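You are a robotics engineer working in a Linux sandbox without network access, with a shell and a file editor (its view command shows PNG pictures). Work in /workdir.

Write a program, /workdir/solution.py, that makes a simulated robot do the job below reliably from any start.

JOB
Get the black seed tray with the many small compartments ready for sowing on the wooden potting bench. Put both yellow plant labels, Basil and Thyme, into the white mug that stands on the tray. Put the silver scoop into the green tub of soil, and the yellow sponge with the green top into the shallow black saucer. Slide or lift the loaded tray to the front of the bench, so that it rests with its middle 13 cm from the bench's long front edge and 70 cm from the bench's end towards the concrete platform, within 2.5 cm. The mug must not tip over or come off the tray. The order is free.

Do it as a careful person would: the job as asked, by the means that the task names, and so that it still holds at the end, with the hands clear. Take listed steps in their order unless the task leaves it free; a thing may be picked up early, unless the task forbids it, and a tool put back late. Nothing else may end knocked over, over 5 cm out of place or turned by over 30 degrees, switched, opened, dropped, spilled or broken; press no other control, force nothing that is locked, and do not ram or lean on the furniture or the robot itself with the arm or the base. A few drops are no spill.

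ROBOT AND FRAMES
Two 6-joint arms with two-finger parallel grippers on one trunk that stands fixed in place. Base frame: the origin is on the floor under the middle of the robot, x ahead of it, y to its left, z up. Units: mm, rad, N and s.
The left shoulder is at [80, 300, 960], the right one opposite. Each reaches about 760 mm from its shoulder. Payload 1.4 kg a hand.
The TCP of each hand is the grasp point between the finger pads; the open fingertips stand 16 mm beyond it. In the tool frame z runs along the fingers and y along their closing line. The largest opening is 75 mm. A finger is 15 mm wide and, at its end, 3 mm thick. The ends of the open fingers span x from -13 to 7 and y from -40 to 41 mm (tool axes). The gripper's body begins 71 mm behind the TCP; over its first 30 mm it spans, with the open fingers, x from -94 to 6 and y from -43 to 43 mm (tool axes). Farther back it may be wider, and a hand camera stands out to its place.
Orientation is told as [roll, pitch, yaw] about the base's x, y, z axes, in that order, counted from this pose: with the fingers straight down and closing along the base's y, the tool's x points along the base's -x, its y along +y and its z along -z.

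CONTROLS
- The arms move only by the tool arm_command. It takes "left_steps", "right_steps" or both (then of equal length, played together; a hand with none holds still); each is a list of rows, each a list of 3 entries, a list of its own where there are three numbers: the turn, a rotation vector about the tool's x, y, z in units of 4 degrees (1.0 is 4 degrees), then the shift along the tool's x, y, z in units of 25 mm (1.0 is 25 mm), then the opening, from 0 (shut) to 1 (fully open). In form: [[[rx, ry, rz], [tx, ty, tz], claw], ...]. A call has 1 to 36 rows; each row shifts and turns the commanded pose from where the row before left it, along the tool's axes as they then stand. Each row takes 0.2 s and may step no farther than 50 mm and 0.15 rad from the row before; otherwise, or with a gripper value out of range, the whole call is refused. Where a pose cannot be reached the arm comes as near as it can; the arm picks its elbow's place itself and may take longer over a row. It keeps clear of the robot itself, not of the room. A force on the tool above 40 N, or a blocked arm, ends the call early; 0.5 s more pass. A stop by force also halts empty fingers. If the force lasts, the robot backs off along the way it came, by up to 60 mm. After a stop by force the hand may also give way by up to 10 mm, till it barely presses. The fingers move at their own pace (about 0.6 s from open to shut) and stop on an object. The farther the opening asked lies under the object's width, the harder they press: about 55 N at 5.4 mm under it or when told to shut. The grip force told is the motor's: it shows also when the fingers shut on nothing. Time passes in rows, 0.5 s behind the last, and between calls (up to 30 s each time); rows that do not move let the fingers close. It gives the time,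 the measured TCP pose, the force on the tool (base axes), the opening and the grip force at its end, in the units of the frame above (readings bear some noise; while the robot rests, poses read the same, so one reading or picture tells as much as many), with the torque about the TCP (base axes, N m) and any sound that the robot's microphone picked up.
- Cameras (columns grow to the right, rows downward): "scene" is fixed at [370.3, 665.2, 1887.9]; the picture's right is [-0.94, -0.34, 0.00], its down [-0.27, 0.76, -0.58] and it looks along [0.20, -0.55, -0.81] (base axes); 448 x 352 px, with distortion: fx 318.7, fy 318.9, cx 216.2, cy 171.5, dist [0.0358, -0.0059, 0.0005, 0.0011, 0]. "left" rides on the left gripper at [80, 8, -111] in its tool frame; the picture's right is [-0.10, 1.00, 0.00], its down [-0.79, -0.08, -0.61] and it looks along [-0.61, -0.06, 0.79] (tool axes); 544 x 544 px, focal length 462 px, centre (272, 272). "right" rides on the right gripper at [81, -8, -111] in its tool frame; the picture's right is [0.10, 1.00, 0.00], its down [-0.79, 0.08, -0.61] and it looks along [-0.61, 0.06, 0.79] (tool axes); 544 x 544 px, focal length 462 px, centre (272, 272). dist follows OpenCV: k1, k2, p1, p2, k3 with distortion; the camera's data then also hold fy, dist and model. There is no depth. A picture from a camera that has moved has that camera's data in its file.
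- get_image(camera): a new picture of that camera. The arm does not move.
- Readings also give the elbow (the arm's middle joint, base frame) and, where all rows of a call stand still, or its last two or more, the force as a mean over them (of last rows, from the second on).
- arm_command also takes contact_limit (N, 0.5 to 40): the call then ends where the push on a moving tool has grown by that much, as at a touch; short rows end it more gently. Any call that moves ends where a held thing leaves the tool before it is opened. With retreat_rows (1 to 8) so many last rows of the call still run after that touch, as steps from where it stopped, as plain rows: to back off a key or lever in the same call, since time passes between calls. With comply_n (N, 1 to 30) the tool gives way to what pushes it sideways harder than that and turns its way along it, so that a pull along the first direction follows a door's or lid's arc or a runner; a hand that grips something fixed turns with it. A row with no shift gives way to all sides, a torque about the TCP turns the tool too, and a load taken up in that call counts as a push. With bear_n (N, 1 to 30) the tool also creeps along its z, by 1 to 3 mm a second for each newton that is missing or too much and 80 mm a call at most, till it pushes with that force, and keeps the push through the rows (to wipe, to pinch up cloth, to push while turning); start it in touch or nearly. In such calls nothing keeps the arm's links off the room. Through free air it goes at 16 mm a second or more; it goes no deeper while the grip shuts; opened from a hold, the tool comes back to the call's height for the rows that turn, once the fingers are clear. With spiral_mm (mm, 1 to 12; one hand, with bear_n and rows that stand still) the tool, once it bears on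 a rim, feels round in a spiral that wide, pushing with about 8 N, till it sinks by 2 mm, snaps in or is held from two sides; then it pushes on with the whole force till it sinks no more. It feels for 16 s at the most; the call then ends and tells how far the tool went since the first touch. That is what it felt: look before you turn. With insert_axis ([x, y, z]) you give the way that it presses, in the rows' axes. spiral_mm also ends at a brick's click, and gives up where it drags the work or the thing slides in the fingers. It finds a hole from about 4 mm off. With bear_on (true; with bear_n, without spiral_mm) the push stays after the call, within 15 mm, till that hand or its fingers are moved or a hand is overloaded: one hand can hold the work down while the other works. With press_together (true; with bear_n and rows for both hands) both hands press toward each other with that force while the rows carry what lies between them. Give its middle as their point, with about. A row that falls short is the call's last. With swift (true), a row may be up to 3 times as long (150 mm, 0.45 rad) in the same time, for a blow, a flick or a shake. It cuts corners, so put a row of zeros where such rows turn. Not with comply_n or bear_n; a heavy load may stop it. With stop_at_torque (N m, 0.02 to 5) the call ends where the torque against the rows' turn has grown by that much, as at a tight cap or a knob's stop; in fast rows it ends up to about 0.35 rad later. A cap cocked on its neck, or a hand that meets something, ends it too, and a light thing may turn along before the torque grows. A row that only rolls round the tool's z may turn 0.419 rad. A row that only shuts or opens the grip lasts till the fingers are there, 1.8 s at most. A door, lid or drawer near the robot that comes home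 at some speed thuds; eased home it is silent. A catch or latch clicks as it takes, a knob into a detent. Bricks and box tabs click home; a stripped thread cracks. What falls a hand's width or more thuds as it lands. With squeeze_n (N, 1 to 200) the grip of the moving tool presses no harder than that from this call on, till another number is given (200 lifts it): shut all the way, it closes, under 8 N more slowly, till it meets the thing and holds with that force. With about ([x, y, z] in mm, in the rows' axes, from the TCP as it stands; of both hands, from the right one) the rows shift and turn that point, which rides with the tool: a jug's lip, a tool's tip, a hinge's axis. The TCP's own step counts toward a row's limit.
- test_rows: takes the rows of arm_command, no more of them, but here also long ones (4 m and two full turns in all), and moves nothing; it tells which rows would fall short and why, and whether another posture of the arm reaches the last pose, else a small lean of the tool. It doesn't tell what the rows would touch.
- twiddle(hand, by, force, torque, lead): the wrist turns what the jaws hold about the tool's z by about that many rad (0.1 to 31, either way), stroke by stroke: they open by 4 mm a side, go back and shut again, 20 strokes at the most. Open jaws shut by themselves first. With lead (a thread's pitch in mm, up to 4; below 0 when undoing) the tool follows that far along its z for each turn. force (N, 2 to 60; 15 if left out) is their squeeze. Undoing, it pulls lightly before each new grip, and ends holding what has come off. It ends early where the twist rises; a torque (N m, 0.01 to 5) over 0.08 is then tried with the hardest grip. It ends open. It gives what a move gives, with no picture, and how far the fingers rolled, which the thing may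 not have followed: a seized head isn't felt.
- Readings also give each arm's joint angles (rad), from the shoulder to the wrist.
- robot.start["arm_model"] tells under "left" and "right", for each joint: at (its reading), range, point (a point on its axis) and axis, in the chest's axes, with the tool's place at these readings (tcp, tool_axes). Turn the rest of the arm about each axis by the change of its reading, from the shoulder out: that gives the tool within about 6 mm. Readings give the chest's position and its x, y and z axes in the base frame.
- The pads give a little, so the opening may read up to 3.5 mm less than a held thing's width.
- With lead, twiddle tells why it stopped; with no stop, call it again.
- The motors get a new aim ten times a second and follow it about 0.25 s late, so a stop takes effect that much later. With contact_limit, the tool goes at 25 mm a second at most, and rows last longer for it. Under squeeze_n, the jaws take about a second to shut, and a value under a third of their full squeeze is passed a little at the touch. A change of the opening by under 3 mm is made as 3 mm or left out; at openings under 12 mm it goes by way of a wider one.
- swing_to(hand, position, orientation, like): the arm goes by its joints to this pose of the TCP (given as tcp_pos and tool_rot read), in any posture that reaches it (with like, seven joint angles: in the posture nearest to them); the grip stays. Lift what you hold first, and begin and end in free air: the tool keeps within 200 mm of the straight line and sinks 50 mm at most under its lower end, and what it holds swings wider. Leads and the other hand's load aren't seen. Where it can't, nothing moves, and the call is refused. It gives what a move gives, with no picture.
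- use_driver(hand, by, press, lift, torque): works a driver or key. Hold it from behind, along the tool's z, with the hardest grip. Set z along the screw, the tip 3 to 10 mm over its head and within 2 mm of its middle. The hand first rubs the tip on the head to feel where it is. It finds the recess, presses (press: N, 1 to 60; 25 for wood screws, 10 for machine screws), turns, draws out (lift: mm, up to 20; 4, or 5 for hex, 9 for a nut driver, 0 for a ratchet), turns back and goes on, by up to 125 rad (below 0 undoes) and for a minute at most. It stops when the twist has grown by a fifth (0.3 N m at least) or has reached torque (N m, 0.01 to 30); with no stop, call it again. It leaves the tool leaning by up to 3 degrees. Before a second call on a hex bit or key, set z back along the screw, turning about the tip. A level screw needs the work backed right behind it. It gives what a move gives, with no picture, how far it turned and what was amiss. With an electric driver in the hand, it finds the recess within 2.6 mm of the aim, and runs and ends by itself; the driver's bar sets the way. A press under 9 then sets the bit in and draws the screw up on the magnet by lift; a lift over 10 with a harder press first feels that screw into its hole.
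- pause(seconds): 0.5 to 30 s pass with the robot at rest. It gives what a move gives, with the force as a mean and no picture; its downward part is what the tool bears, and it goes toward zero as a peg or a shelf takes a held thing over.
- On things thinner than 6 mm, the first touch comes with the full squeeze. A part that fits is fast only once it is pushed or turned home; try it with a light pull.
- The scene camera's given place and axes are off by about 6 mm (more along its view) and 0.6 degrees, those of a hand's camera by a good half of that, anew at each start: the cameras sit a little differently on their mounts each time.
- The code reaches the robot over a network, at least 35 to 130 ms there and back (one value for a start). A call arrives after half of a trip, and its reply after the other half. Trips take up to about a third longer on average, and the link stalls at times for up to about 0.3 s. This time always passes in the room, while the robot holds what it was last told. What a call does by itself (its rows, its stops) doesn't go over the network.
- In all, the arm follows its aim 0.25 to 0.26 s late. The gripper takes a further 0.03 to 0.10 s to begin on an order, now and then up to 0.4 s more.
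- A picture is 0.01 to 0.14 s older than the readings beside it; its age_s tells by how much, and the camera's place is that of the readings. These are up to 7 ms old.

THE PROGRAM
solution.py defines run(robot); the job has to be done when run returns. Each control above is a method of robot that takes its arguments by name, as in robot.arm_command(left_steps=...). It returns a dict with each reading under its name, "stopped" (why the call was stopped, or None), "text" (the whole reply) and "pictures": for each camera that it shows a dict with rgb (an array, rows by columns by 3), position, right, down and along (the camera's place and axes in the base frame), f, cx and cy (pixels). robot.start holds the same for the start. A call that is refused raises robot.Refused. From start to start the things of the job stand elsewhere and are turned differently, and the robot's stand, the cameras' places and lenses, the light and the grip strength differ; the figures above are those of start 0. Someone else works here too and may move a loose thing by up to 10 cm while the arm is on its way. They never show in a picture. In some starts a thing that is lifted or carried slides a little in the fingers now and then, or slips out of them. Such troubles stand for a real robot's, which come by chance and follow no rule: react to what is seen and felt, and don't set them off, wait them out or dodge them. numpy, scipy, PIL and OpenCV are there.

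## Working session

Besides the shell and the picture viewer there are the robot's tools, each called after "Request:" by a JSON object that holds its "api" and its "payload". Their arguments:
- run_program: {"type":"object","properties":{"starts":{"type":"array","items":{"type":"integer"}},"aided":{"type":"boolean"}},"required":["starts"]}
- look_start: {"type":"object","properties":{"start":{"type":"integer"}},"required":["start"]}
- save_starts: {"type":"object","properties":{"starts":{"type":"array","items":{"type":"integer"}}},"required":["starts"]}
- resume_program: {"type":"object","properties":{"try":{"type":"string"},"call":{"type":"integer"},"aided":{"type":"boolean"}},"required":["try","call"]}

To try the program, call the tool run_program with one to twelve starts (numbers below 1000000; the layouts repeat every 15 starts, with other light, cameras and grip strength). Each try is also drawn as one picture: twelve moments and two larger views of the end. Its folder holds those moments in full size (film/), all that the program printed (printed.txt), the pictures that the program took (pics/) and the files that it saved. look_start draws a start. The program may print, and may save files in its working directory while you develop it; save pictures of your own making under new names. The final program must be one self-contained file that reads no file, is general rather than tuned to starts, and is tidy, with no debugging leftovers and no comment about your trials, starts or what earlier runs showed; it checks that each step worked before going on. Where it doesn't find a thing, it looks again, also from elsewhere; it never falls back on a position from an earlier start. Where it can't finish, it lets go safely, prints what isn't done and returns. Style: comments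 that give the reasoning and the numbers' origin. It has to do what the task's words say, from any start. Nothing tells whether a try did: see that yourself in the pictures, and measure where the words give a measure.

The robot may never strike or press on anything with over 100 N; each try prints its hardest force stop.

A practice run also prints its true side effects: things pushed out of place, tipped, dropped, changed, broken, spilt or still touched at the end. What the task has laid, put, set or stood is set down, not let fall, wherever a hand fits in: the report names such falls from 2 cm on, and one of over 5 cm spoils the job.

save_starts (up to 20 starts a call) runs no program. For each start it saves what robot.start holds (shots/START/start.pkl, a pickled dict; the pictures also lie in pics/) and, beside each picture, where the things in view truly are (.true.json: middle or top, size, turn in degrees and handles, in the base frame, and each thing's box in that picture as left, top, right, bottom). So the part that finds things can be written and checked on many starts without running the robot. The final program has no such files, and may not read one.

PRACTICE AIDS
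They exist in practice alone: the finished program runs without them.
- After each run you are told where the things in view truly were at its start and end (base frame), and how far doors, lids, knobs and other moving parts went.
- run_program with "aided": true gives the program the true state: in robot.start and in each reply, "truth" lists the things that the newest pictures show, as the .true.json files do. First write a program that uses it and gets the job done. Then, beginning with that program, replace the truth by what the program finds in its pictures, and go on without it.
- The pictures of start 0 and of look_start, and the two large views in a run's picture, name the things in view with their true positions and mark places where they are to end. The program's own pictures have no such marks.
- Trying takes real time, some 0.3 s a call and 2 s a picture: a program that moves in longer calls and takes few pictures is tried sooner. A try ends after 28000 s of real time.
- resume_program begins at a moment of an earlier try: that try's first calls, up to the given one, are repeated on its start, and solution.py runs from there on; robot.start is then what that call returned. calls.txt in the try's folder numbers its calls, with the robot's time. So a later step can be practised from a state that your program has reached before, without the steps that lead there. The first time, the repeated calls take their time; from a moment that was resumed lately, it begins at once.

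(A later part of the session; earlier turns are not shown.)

```bash
cd /workdir/dev; diff -r src_v8 src; wc src/*.py; cat src/c_things.py
```

```text
diff -r src_v8/c_things.py src/c_things.py
251a252,256
> 
> 
> class Floor(Thing):
>     """The concrete before the bench, seen from the bench's corner. Its colour is much like silver."""
>     blocks = [(-500, 500, 1500, 1, -BENCH_Z)]
diff -r src_v8/e_find.py src/e_find.py
144d143
<     fused -= fused.min()
145a145,147
>     vacant = np.all([thing.outside(level, flat=True) > 0 for thing in taken], 0)
>     fused = np.maximum(fused - np.percentile(fused, 10), 0) * vacant         # bare wood is 0
>     vacant = vacant & (np.abs(level[..., :2] - centre[:2]) < half).all(2)
147,149c149
<     found, vacant = [], (np.abs(level[..., :2] - centre[:2]) < half).all(2)
<     for thing in taken:
<         vacant &= thing.outside(level, flat=True) > 0
---
>     found = []
157c157
<         for row, column in np.argwhere((match == cv2.dilate(match, disc(4))) & (match > 0.6 * match.max())):
---
>         for row, column in np.argwhere((match == cv2.dilate(match, disc(4))) & (match > 0.3 * match.max())):
diff -r src_v8/g_job.py src/g_job.py
175c175
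<         taken = [] if kind is Mug else self.known(Tray, Tub)
---
>         taken = [] if kind in (Tray, Mug) else self.known(Tray, Tub) + [Floor(self.corner)]
   133    764   5329 src/a_geometry.py
   354   2450  19537 src/b_survey.py
   256   1797  11821 src/c_things.py
   281   1562  12243 src/d_hand.py
   391   2613  20315 src/e_find.py
   121   1218   7816 src/f_plan.py
   628   3632  32652 src/g_job.py
  2164  14036 109713 total


# ---------------------------------------------------------------- the things and their shapes

def outline(half_u, half_v, corner, z, middle=0.0):
    """Points round a level rounded rectangle."""
    angle = np.radians(np.add.outer([0, 90, 180, 270], np.linspace(0, 90, 7)).ravel())
    u = middle + np.repeat([1, -1, -1, 1], 7) * (half_u - corner) + corner * np.cos(angle)
    v = np.repeat([1, 1, -1, -1], 7) * (half_v - corner) + corner * np.sin(angle)
    return np.c_[u, v, np.full(len(u), float(z))]


def slab(half_u, half_v, corner, low, high, middle=0.0, taper=0.0):
    """A body with that outline at its top, and narrower by taper at its foot."""
    foot = outline(half_u - taper, half_v - taper, max(corner - taper, 1), low, middle)
    return np.vstack([foot, outline(half_u, half_v, corner, high, middle)])


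def sections(*rows):
    """A body given by half-round or round cross-sections: place along it, radius, axis height, top."""
    angle = np.radians(np.arange(0, 360, 22.5))
    return np.vstack([np.c_[np.full(len(angle), u), radius * np.cos(angle),
                            np.minimum(axis + radius * np.sin(angle), top)]
                      for u, radius, axis, top in rows])


def outside_box(u, v, half_u, half_v, corner):
    """Signed distance from a rounded rectangle."""
    a, b = np.abs(u) - half_u + corner, np.abs(v) - half_v + corner
    return np.hypot(np.maximum(a, 0), np.maximum(b, 0)) + np.minimum(np.maximum(a, b), 0) - corner


class Thing:
    """Something that stands at a flat pose (x, y, yaw in degrees) on the level z.

    Its shape, as measured, in its own axes u, v, up:
      colour, parts  what it shows as, and the convex bodies of that colour
      lines          a kind of line on it and points along such lines, where these place it finely
      blocks         the room it takes: (middle along u, half u, half v, corner radius, height)
      balls          (u, v, up, radius) round it, for when it is carried
      period         the turn after which it looks the same (0 if it is round)
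    The agreement() with the pictures that it takes, mostly half or less of what it gives in plain view:
      enough         to count as found
      still          to count as still there, in a close look that shows a part of it
    Its handling:
      clear          height over the grip at which the fingertips are just above the thing
      press          how far under the grip to aim, so that the fingertips bear on the bench
      squeeze, give  grip force (N), and how far the opening may then differ from its width
      seat           how far under its place to aim, so that it rests before it is let go
      tops           points to drag it by, with the fingers tilted by drag_tilt at most
      drags          how far it may be dragged at a time
    """
    period, level, lines, drags = 360, BENCH_Z, None, (40, 80, 120, 160)

    def __init__(self, pose, z=None, axes=None):
        self.pose = np.array(pose, float)
        self.z = self.level if z is None else z
        self.axes = turn(2, np.radians(self.yaw)) if axes is None else axes

    @classmethod
    def in_space(cls, frame):
        """One that need not stand level."""
        return cls(at(frame[0], bearing(frame[1][:, 0])), frame[0][2], frame[1])

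    @property
    def xy(self):
        return self.pose[:2]

    @property
    def yaw(self):
        return self.pose[2]

    def frame(self):
        return at(self.xy, self.z), self.axes

    def moved(self, shift, turned=(0, 0, 0)):
        """The thing after a shift, and a turn (a rotation vector in degrees) on the spot."""
        p, R = self.frame()
        return self.in_space((p + shift, rot(np.radians(turned)) @ R))

    def to_world(self, points):
        p, R = self.frame()
        return p + np.asarray(points, float) @ R.T

    def bodies(self):
        return [self.to_world(part) for part in self.parts]

    def outside(self, points, flat=False):
        """Distance of points from the thing (flat: from its ground plan); negative within."""
        p, R = self.frame()
        u, v, height = np.moveaxis((points - p) @ R, -1, 0)
        gaps = []
        for middle, half_u, half_v, corner, top in self.blocks:
            side, above = outside_box(u - middle, v, half_u, half_v, corner), height - top
            gaps.append(side if flat else np.where((side > 0) & (above > 0), np.hypot(side, above),
                                                   np.maximum(side, above)))
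        return np.min(gaps, 0)


class Vessel(Thing):
    """Round and open at the top. hollow: the wall's radius at its floor and at its rim, and the
    heights of both. some: the share of its mouth from which a thing shows in it; a label that
    stands edge on fills 2 %."""
    period, some = 0, 0.012

    def outside(self, points, flat=False):
        if flat:
            return super().outside(points, flat)
        foot, mouth, floor, rim = self.hollow
        radius, height = np.linalg.norm(points[..., :2] - self.xy, axis=-1), points[..., 2] - self.z
        wall = np.array([mouth - foot, rim - floor])
        share = np.clip(((radius - foot) * wall[0] + (height - floor) * wall[1]) / (wall @ wall), 0, 1)
        from_wall = np.hypot(radius - foot - share * wall[0], height - floor - share * wall[1]) - 2
        return np.where(radius < foot, np.minimum(from_wall, height - floor), from_wall)


class Label(Thing):
    """It points from the stem's tip to the head. Being flat and of one colour, it matches its shape
    almost fully, which tells it from other yellow things."""
    name, colour, enough, still = "label", "yellow", 0.75, 0.6
    clear, press, squeeze, give, seat = 12, 10, 15, 4, 0
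    tops = [(28, 0, 2), (35, 20, 2), (35, -20, 2), (-5, 0, 2), (-38, 0, 2)]
    drag_tilt = 40       # tilted further, the fingers touch it beside their pads and slide over it
    blocks = [(34.75, 17.75, 31, 5, 2), (-12.5, 40, 5.5, 4, 2)]
    parts = [slab(half_u, half_v, corner, 0, top, middle) for middle, half_u, half_v, corner, top in blocks]
    balls = np.array([(u, v, 1, 2) for u in (19, 35, 51) for v in (-29, 0, 29)]
                     + [(u, 0, 1, 2) for u in (-51, -30, -5)])


class Stray(Label):
    """A label that has slipped and does not lie flat on the bench: it lies on the tray or across
    the mug's mouth, or leans in a cell. Part of it may be hidden."""
    enough, clear, press, give = 0.65, 30, 0, 12

    def outside(self, points):
        """Unlike what stands on the bench, it has room beneath it."""
        below = -(points - self.frame()[0]) @ self.axes[:, 2]
        return np.maximum(super().outside(points), below)


class Sponge(Thing):
    """It squashes, so it is held lightly, and the opening says little."""
    name, colour, enough, still, period = "sponge", "sponge", 0.35, 0.55, 180
    clear, press, squeeze, give, seat = 35, 0, 8, 35, 5
    tops, drag_tilt = [(0, 0, 32)], 55
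    blocks = [(0, 45, 30, 3, 32)]
    parts = [slab(45, 30, 3, 0, 32)]
    balls = np.array(list(itertools.product((-39, -13, 13, 39), (-24, -12, 0, 12, 24), (8, 16, 25), [8])))


class Saucer(Vessel):
    name, colour, enough, still, hollow = "saucer", "black", 0.45, 0.5, (64, 75, 4, 23)
    tops = [(0, 0, 4)] + [at(radius * heading(yaw), 4) for radius in (20, 40) for yaw in range(0, 360, 60)]
    drag_tilt, drags = 40, range(20, 80, 10)
    blocks = [(0, 78, 78, 78, 25)]
    parts = [slab(77, 77, 77, 0, 25, taper=13)]
    balls = np.array([(*at(66 * heading(yaw), 12), 12) for yaw in range(0, 360, 15)])


class Tub(Vessel):
    name, colour, enough, still, hollow = "tub", "green", 0.4, 0.4, (75, 94, 14, 90)
    some = 0.04          # the scoop fills a tenth or more
    blocks = [(0, 98, 98, 98, 92)]
    parts = [slab(97, 97, 97, 0, 91, taper=25)]


SCOOP_RISE = 0.147       # slope of the scoop's handle when it lies on the bench


class Scoop(Thing):
    """It points from the blade's tip to the handle. It takes the full squeeze, as its weight lies
    well ahead of the grip."""
    name, colour, enough = "scoop", "silver", 0.15
    clear, press, squeeze, give, seat = 32, 0, 55, 8, 10
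    blocks = [(-46, 63, 37, 15, 41), (60, 50, 14, 10, 39)]
    parts = [sections((-109, 10, 10, 6), (-95, 26, 26, 16), (-65, 35, 35, 32), (17, 37, 37, 41)),
             sections((17, 7, 19, 99), (85, 11, 28, 99), (103, 9, 30, 99), (109, 4, 30, 99))]
    balls = np.array([(-105, 0, 5, 5), (-92, 22, 13, 5), (-92, -22, 13, 5), (-60, 0, 20, 20), (0, 0, 20, 20)]
                     + [(u, v, 32, 8) for u in (-60, 10) for v in (-30, 30)]
                     + [(u, 0, 15.5 + SCOOP_RISE * u, 10) for u in range(30, 106, 10)])


class Handle(Thing):
    """From close by, the scoop's blade mirrors the wood, and only its handle can be made out."""
    colour, still, parts = "metal", 0.2, Scoop.parts[1:]
    blade = np.array([(u, v, 22, 22) for u in (-100, -70, -40, -20, 0) for v in (-25, 0, 25)])


class Tray(Thing):
    """Six cells by four. Its plastic is thin, so it is held lightly."""
    name, colour, enough, still, period = "tray", "black", 0.35, 0.12, 180
    clear, press, squeeze, give = 24, 0, 12, 9
    blocks = [(0, 165, 110, 4, 50)]
    parts = [slab(164, 109, 4, 0, 49, taper=18)]
    ribs_u, ribs_v = np.arange(-3, 4) * 53.2, np.arange(-2, 3) * 52.5
    lines = "ribs", np.array([(u, v, 49.5) for u in ribs_u[1:-1] for v in np.arange(-105, 106, 3)]
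                             + [(u, v, 49.5) for v in ribs_v[1:-1] for u in np.arange(-160, 161, 3)])


class Ribs(Tray):
    """The tray for what reaches into its cells. The walls are 5 mm thick at the top, and more below."""

    def outside(self, points):
        u, v, height = np.moveaxis((points - self.frame()[0]) @ self.axes, -1, 0)
        across = np.abs(np.concatenate([u[..., None] - self.ribs_u, v[..., None] - self.ribs_v], -1)).min(-1)
        return np.maximum(across - 2.5 - 0.12 * np.maximum(50 - height, 0), super().outside(points))

    def cell(self, points):
        """The numbers of the cells that points lie in or over; 0 beside the tray."""
        u, v, _ = np.moveaxis((points - self.frame()[0]) @ self.axes, -1, 0)
        column, row = np.digitize(u, self.ribs_u) % 7, np.digitize(v, self.ribs_v) % 5
        return (column + 7 * row) * (column * row > 0)


class Mug(Vessel):
    """It is found by its blue rim."""
    name, colour, enough, still, hollow, level = "mug", "rim", 0.08, 0.07, (41, 42, 3, 78), BENCH_Z + 50
    blocks = [(0, 45, 45, 45, 80)]
    parts = [np.array([at(43.2 * heading(angle), 78.5) for angle in range(0, 360, 4)])]
    lines = "rim", parts[0]


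class Brush(Thing):
    """Not part of the job, but tall, and it lies next to the saucer."""
    name, colour, enough, period = "brush", "blue", 0.4, 180
    blocks = [(0, 145, 22, 10, 78)]
    parts = [slab(142, 11, 10, 50, 76)]


class FullMug(Thing):
    """The room to leave round the mug for its handle and the labels in it."""
    level, colour = Mug.level, None
    blocks = [(0, 60, 60, 60, 112), (0, 76, 76, 76, 75)]
    parts = [slab(52, 52, 52, 0, 104, taper=10)]


class Ear(Thing):
    """The mug's handle, about the mug's middle; arc runs along the outside of it."""
    level, colour = Mug.level, "silver"
    blocks = [(58, 19, 8, 6, 72)]
    arc = np.array([(48, 0, 42) + 24 * turn(1, angle)[:, 0] for angle in np.linspace(-1, 1, 21)])


class FullTub(Thing):
    """The room to leave round the tub for the scoop's handle."""
    blocks = [(0, 135, 135, 135, 145)]


class Backdrop(Thing):
    """The pots, bottle, jug and fan along the back of the bench, seen from the bench's corner."""
    blocks = [(480, 150, 1500, 1, 300)]


class Floor(Thing):
    """The concrete before the bench, seen from the bench's corner. Its colour is much like silver."""
    blocks = [(-500, 500, 1500, 1, -BENCH_Z)]
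```

```bash
cd /workdir/dev; cat src/e_find.py
```

```text
# ---------------------------------------------------------------- finding things

def silhouette(view, things):
    """The pixels that things would cover in a picture."""
    mask = np.zeros(view.free.shape, np.uint8)
    for thing in things:
        for body in thing.bodies():
            hull = cv2.convexHull(np.round(view.project(body) * 16).astype(np.int32))
            if thing.colour == "rim":
                cv2.polylines(mask, [hull], True, 1, 3, shift=4)
            else:
                cv2.fillConvexPoly(mask, hull, 1, shift=4)
    return mask


def without(views, things):
    """Copies of pictures that leave out where the things stand."""
    copies = [copy.copy(view) for view in views]
    for view in copies:
        view.free = view.free * (1 - cv2.dilate(silhouette(view, things), disc(3)))
    return copies


def evidence(view, kind):
    """For each pixel, 1 if it speaks for this kind of thing, down to -1 if against it."""
    def like(colour):
        return view.likeness[colour].astype(np.float32) / 255

    if kind is Mug:
        image = like("rim")
    elif kind in (Label, Stray):     # closed over the lettering; one that leans may be in the shade
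        yellow = like("yellow") if kind is Label else like("sponge") - like("green")
        image = 2 * cv2.morphologyEx(yellow, cv2.MORPH_CLOSE, disc(2)) - 1
    elif kind in (Tray, Saucer):     # their glints, and what is in or over them, say little
        image = like("black") - like("wood") - 0.2 * (like("silver") + like("sponge"))
    elif kind in (Tub, Sponge):      # nor do the soil, or the sheen on the sponge's top
        image = like(kind.colour) - like("wood") - 0.2 * like("metal")
    elif kind is Scoop:              # much of it mirrors the wood
        image = 1.35 * np.minimum(1.5 * like("silver"), 1) - 0.35
    else:
        image = 2 * like(kind.colour) - 1
    return image * view.free


def seen_share(view, thing):
    """How much of a thing's outline lies in the free part of a picture."""
    return float(view.sample(view.free, np.vstack(thing.bodies())[None]).mean())


def best_views(views, thing, count=5):
    """The pictures that show the most of a thing from nearest; those located on the grain go first."""
    def worth(view):
        return seen_share(view, thing) / np.linalg.norm(view.c - thing.frame()[0]) * (0.2 + view.located)

    best = sorted(views, key=worth, reverse=True)[:count]
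    return [view for view in best if seen_share(view, thing) > 0.15]


def climb(score, start, steps, finest):
    """Maximises a score by steps along each coordinate, halving them down to a share finest."""
    best, value, scale = np.array(start, float), score(np.array(start, float)), 1.0
    while scale >= finest:
        before = value
        for k in np.nonzero(steps)[0]:
            for sign in (1, -1):
                trial = best.copy()
                trial[k] += sign * scale * steps[k]
                if (result := score(trial)) > value:
                    best, value = trial, result
                    break
        if value == before:
            scale /= 2
    return best, value


def covered(things, views, images):
    """The sum of the images within the things' silhouettes."""
    return sum(cv2.sumElems(cv2.copyTo(image, silhouette(view, things)))[0]
               for view, image in zip(views, images))


def fit(things, views, step=4.0, leaning=False):
    """Shifts and turns things of one kind till they cover the most evidence; gives that too.
    Leaning ones may also rise and tip."""
    kind = type(things[0])
    steps = step * np.tile([1, 1, leaning, leaning, leaning, kind.period > 0], len(things))
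    by, value = 0 * steps, 0.0

    def moved(by):
        return [thing.moved(*each) for thing, each in zip(things, by.reshape(-1, 2, 3))]

    def on_lines(by):
        points = moved(by)[0].to_world(kind.lines[1])[None]
        return sum(view.sample(image, points).sum() for view, image in zip(views, images))

    if kind is not Mug:
        images = [evidence(view, kind) for view in views]
        by, value = climb(lambda by: covered(moved(by), views, images), by, steps, 0.06)
    first = by                   # lettering behind the thing may lure a coarse fit away from this
    for sigma in (8, 4, 2) if kind.lines else ():
        images = [blur(view.likeness[kind.lines[0]], sigma) for view in views]
        by, value = max((climb(on_lines, start, steps * sigma / 8, 0.1) for start in (by, first)),
                        key=lambda result: result[1])
    return moved(by), value


def agreement(things, views):
    """1 if the things' colour fills their silhouettes and ends there, about 0 for a chance place."""
    inner, outer = [], []
    for view in views:
        image, mask = evidence(view, type(things[0])), silhouette(view, things)
        inner.append(image[(mask & view.free) > 0])
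        outer.append(image[(cv2.dilate(mask, disc(12)) - cv2.dilate(mask, disc(3))) & view.free > 0])
    inner, outer = np.concatenate(inner + [[]]), np.concatenate(outer + [[]])
    if min(len(inner), len(outer)) < 150:        # too few pixels to tell
        return 0.0
    return float(inner.mean() - outer.mean()) / (1 if isinstance(things[0], Mug) else 2)


def overlaid(views, images, points):
    """The mean of images at points; each counts by how finely it shows a level there."""
    total, weight = 0.0, 0.3
    for view, image in zip(views, images):
        sharp = np.minimum(1e3 * (view.c[2] - BENCH_Z) / np.linalg.norm(points - view.c, axis=2) ** 2, 4) ** 2
        total += view.sample(image, points) * sharp
        weight += view.sample(view.free.astype(np.float32), points) * sharp
    return (total / weight).astype(np.float32)


def candidates(kind, views, centre, half, taken, count):
    """The places where a kind's ground plan best matches all pictures laid over each other,
    leaving out those that other things have taken."""
    sample = kind((0, 0, 0))
    points = np.vstack(sample.bodies())
    reach = np.linalg.norm(points[:, :2], axis=1).max() + 15
    step = 2.0 if kind in (Label, Mug) else 4.0
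    grid = Grid(centre, np.add(half, reach), step)
    images = [blur(evidence(view, kind), 1.5) for view in views]
    # A tall thing smears away from the cameras at its foot, and towards them at its top.
    levels = points[:, 2].mean() + np.array([-0.8, 0.8]) * points[:, 2].std()
    fused = np.minimum(*(overlaid(views, images, grid.points(z)) for z in levels))
    level = grid.points(sample.z)
    vacant = np.all([thing.outside(level, flat=True) > 0 for thing in taken], 0)
    fused = np.maximum(fused - np.percentile(fused, 10), 0) * vacant         # bare wood is 0
    vacant = vacant & (np.abs(level[..., :2] - centre[:2]) < half).all(2)
    patch = Grid((0, 0), step * (int(reach / step) + 0.5), step).points(sample.z) + [step / 2, step / 2, 0]
    found = []
    for yaw in np.arange(0, kind.period or 1, 8):
        gap = kind((0, 0, yaw)).outside(patch, flat=True)
        if kind is Mug:
            gap = np.abs(np.linalg.norm(patch[..., :2], axis=2) - 43) - 3
        inside, ring = gap < 0, (gap > 2) & (gap < 14)
        match = vacant * cv2.filter2D(fused, -1, inside / inside.sum() - 0.5 * ring / ring.sum(),
                                      borderType=cv2.BORDER_CONSTANT)
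        for row, column in np.argwhere((match == cv2.dilate(match, disc(4))) & (match > 0.3 * match.max())):
            found.append((match[row, column], kind((*grid.to_world((column, row)), yaw))))
    chosen = []                  # the best ones that differ by more than fit() makes up for
    for _, thing in sorted(found, key=lambda item: -item[0]):
        if all(np.linalg.norm(thing.xy - other.xy) > 12
               or abs(wrap(thing.yaw - other.yaw, kind.period or 1)) > 20 for other in chosen):
            chosen.append(thing)
        if len(chosen) == count:
            break
    return chosen


def find(kind, views, centre, half, taken):
    """The best match of a kind within half of centre, and its agreement."""
    best = None, 0.0
    for guess in candidates(kind, views, centre, half, taken, 4):
        some = best_views(views, guess)
        things = fit([guess], some)[0]
        quality = agreement(things, some)
        if quality > best[1] and (np.abs(things[0].xy - centre[:2]) < np.add(half, 20)).all():
            best = things[0], quality
    if kind is Sponge and best[0]:       # one that has slipped may lean on the saucer's rim
        some = best_views(views, best[0])
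        things = fit(best[:1], some, leaning=True)[0]
        if (quality := agreement(things, some)) > best[1] + 0.1:
            best = things[0], quality
    return best


def find_labels(views, centre, half, taken, count):
    """One label, or two that may lie across each other, and their agreement. That is judged by the
    plainest two pictures of each, as from some sides the lamp's glare pales them."""
    def plainest(label):
        some = best_views(views, label, 4)
        return max(agreement(labels, pair) for pair in itertools.combinations(some, min(2, len(some))))

    guesses = candidates(Label, views, centre, half, taken, 3 if count == 1 else 30)
    if not guesses:
        return [], 0.0
    groups = []
    for first in guesses[:4]:
        some = best_views(views, first, 4)
        images = [evidence(view, Label) for view in some]
        masks = {id(guess): [silhouette(view, [guess]) for view in some] for guess in guesses}

        def added(other):
            return sum(image[theirs > mine].sum() for image, theirs, mine
                       in zip(images, masks[id(other)], masks[id(first)]))

        partners = sorted((other for other in guesses if other is not first), key=added, reverse=True)
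        groups += [[first]] if count == 1 else [[first, other] for other in partners[:2]]
    some = list({id(view): view for group in groups[:1] for label in group
                 for view in best_views(views, label, 3)}.values())
    labels = max((fit(group, some, 2.0) for group in groups), key=lambda result: result[1], default=[[]])[0]
    return labels, min(map(plainest, labels), default=0.0)


def in_sight(points, eye, tray, mug):
    """Which points the tray and the mug do not hide: up to the top of each, the ray from such a
    point crosses none of their walls."""
    def rising(top):
        share = np.clip((top - points[..., 2:]) / (eye[2] - points[..., 2:]), 0, 1)
        return np.linspace(points, points + share * (eye - points), 5)

    cells = tray.cell(rising(mug.z)[::4])
    within = np.linalg.norm(rising(mug.z + mug.hollow[3])[..., :2] - mug.xy, axis=-1) < 44
    return (cells[0] == cells[1]) & (within == within[0]).all(0)


def fit_stray(near, views, tray, mug):
    """The label, at any lean, that best explains the yellow at a point: its score, itself, and the
    agreement of its head and of its stem. Random poses are scattered ever more closely round the best."""
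    images, random = [blur(evidence(view, Stray), 1) for view in views], np.random.default_rng(0)
    shape, spots = Stray((0, 0, 0), 0), random.uniform((-60, -40, 1), (60, 40, 1), (700, 3))
    spots = spots[shape.outside(spots) < 4]                  # on the label and just round it
    inner = shape.outside(spots) < 0

    def sums(points, normals):   # for each pose and spot: the evidence, and how squarely it was seen
        found = seen = 0
        for view, image in zip(views, images):
            facing = np.abs(normals @ (view.c - near))[:, None] / np.linalg.norm(view.c - near)
            visible = view.sample(view.free, points) * in_sight(points, view.c, tray, mug)
            shown = visible * view.sample(image, points)     # even edge on, it has to lie over yellow
            found, seen = found + facing * shown + 0.2 * np.minimum(shown, 0), seen + facing * visible
        return found, seen

    def unlikely(points):        # it rests on something, and passes through nothing
        gaps = np.min([tray.outside(points), mug.outside(points), points[..., 2] - BENCH_Z], 0)
        side = mug.outside(points, flat=True) * (points[..., 2] < mug.z + mug.hollow[3] - 4)
        through = np.minimum((side < -5).sum(1), (side > 2).sum(1))
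        return np.maximum(-1 - gaps, 0).sum(1) + 10 * through + 10 * np.maximum(gaps.min(1) - 3, 0)

    turns = Rotation.from_quat(random.normal(size=(2000, 4)))
    places = near - turns.apply(random.choice(spots[inner], len(turns)))
    for spread in np.geomspace(10, 0.5, 36):
        axes = turns.as_matrix()
        points = places[:, None] + spots @ axes.transpose(0, 2, 1)
        found, seen = sums(points, axes[:, :, 2])
        astray = np.maximum(shape.outside(turns.apply(near - places, inverse=True)) - 8, 0)
        scores = (found[:, inner].sum(1) - (found + seen)[:, ~inner].sum(1) / 4
                  - unlikely(points[:, inner]) - 30 * astray)
        best = np.repeat(np.argsort(-scores)[:int(5 + 3 * spread)], 10)
        scatter = spread * random.normal(size=(len(best), 6)) * (np.arange(len(best)) % 10 / 9)[:, None]
        places = places[best] + scatter[:, :3]               # the first is the best one, unchanged
        turns = Rotation.from_rotvec(scatter[:, 3:] / 30) * turns[best]
    head, stem = (found[best[0], part].sum() / (seen[best[0], part].sum() + 5)
                  for part in (inner & (spots[:, 0] > 17), inner & (spots[:, 0] < 17)))
    return scores.max(), Stray.in_space((places[0], turns[0].as_matrix())), head, stem


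def find_stray(views, tray, mug):
    """A stray label on or by the tray, or None. It is sought where the most pictures show yellow,
    leaving out the labels that prove to stand in the mug or to lie flat on the bench."""
    grid, tray = Grid(tray.xy, (190, 200), 4.0), Ribs(tray.pose)
    points = np.vstack([grid.points(z) for z in BENCH_Z + np.arange(8, 150, 6)])
    visible = [in_sight(points, view.c, tray, mug) for view in views]
    matches, untried = [(-np.inf, None)], True
    for _ in range(5):
        votes = untried * sum(seen * view.sample(blur(evidence(view, Stray), 1.5), points)
                              for view, seen in zip(views, visible))
        if votes.max() < 1.5:
            break
        near = points[np.unravel_index(votes.argmax(), votes.shape)]
        untried &= np.linalg.norm(points - near, axis=-1) > 25
        some = best_views(views, Stray(at(near, 0), near[2]), 9)
        score, label, head, stem = fit_stray(near, some, tray, mug)
        middle = label.frame()[0]    # of one that stands in the mug, it lies 17 mm or more under the rim
        in_mug = mug.outside(middle, flat=True) < 0 and middle[2] < mug.z + mug.hollow[3] - 8
        usual = in_mug or middle[2] < BENCH_Z + 6
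        note("stray", near, votes.max(), middle, label.axes[:, 0] * 100, label.axes[:, 2] * 100, score, head, stem, in_mug)
        if usual and head > Stray.enough:
            views = without(views, [label])
        elif not usual and min(stem, head + 0.3) > Stray.enough:     # a head in a cell is in the dark
            matches.append((score, label))
    return max(matches, key=lambda match: match[0])[1]


def find_ear(views, mug):
    """The way the mug's handle points: where its arc shows white beside the mug."""
    views = without(views, [FullMug(mug.pose)])
    images = [evidence(view, Ear) for view in views]
    return max((Ear(at(mug.xy, yaw)) for yaw in range(0, 360, 5)),
               key=lambda ear: sum(view.sample(image, ear.to_world(Ear.arc)[None]).sum()
                                   for view, image in zip(views, images)))


def filled(vessel, kind, views):
    """The share of a vessel's mouth that shows a kind's colour, in the pictures that see it best.
    Only plain colour counts, as the sheen on a wall is faintly like silver."""
    mouth, rim = vessel.hollow[1::2]
    points = Grid(vessel.xy, mouth, 2.0).points(vessel.z + rim)
    points = points[np.linalg.norm(points[..., :2] - vessel.xy, axis=2) < mouth - 4][None]
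    shares = []
    for view in best_views(views, vessel):
        if (seen := view.sample(view.free, points)).mean() > 0.3:
            shares.append((view.sample(view.likeness[kind.colour], points) > 200).sum() / seen.sum())
    note("filled", vessel.name, np.array(shares) * 100)
    return float(np.mean(shares)) if shares else 0.0


def find_corner(views):
    """The bench's front corner at the robot's left, towards the concrete platform, as a flat pose
    whose yaw points to the back; and how sharp the fainter of its two edges is.

    Along an edge the light board meets the dark below it: at the board's top, or, where a camera
    looks at that side of it, at its underside."""
    grid = Grid((600, 100), (250, 750), 2.0)
    points, steps = grid.points(BENCH_Z), []
    for axis, inward in ((0, 1), (1, -1)):
        total, seen = 0, 1.0
        for view in views:
            level = points - BOARD * UP * (inward * (points[..., axis:axis + 1] - view.c[axis]) > 0)
            free = cv2.erode(view.sample(view.free, level) * view.resolves(level), disc(3))
            light = blur(np.log(view.sample(blur(view.rgb[..., 0], 0.8), level) + 12), 1)
            total = total + np.clip(inward * np.gradient(light, axis=1 - axis), -0.08, 0.08) * free
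            seen = seen + free
        steps.append((total / seen).astype(np.float32))

    def line_scores(image, points):
        cells = grid.to_cell(points).astype(np.float32)
        return cv2.remap(image, cells[..., 0], cells[..., 1], cv2.INTER_LINEAR).sum(1)

    best = -np.inf, None         # of all pairs of square lines where the robot may have the bench
    depths, widths = np.arange(370.0, 600), np.arange(430.0, 820)
    for yaw in np.arange(-12, 12.1, 0.25):
        back, left = heading(yaw), heading(yaw + 90)
        front = line_scores(steps[0], depths[:, None, None] * back + np.arange(-600, 600, 4)[:, None] * left)
        along = depths[front.argmax()] + np.arange(0, 300, 4)
        end = line_scores(steps[1], widths[:, None, None] * left + along[:, None] * back)
        if front.max() + end.max() > best[0]:
            corner = depths[front.argmax()] * back + widths[end.argmax()] * left
            best = front.max() + end.max(), at(corner, yaw), min(front.max() / 300, end.max() / 75)
    return best[1:]


def edge_shown(label, other, views):
    """How plainly a label's edge shows where it crosses the other: only the upper one's does."""
    points = Grid(label.xy, 60, 0.5).points(label.z + 3)
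    gap = label.outside(points, flat=True)
    edge = points[(np.abs(gap) < 0.25) & (other.outside(points, flat=True) < -2)]
    if len(edge) < 10:
        return 0.0
    normal = np.stack([label.outside(edge + step, flat=True) - label.outside(edge - step, flat=True)
                       for step in np.eye(3) / 2], -1)
    across = edge[:, None] + normal[:, None] * np.arange(-2.5, 2.6, 0.5)[:, None]
    contrasts = []
    for view in views:
        seen = view.sample(view.free, across).min(1) > 0
        if seen.mean() > 0.5:
            profile = view.sample(blur(view.rgb, 0.5).sum(2), across[seen])
            profile = cv2.blur(profile, (1, 7))
            contrasts.append(np.percentile(profile[:, :5].max(1) - profile[:, 3:].min(1), 35))
    return float(np.mean(contrasts)) if contrasts else 0.0


def fit_held(grip, view, tool):
    """The grip as a picture of the hand shows it. Between flat fingers a thing can only slide along
    them and turn about their closing line; a slide is believed if it explains the picture far better."""
    image = evidence(view, grip.kind)

    def slid(by):
        slide = np.array([by[0], 0, by[1]]), turn(1, np.radians(by[2]))
        return grip._replace(pose=compose(grip.pose, slide))

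    def shown(by):
        return [grip.kind.in_space(slid(by).frame(tool))]

    def score(by):       # where the picture leaves a slide open, it is taken to be small
        return covered(shown(by), [view], [image]) - 40 * np.abs(by).sum()

    by = max((climb(score, (0, 0, angle), np.full(3, 4.0), 0.1) for angle in (0, -20, 20)),
             key=lambda result: result[1])[0]
    before, after = (agreement(shown(each), [view]) for each in (np.zeros(3), by))
    note("hold", view.opening, by, before, after)
    return slid(by) if after > max(grip.kind.enough, before + 0.12) else grip
```

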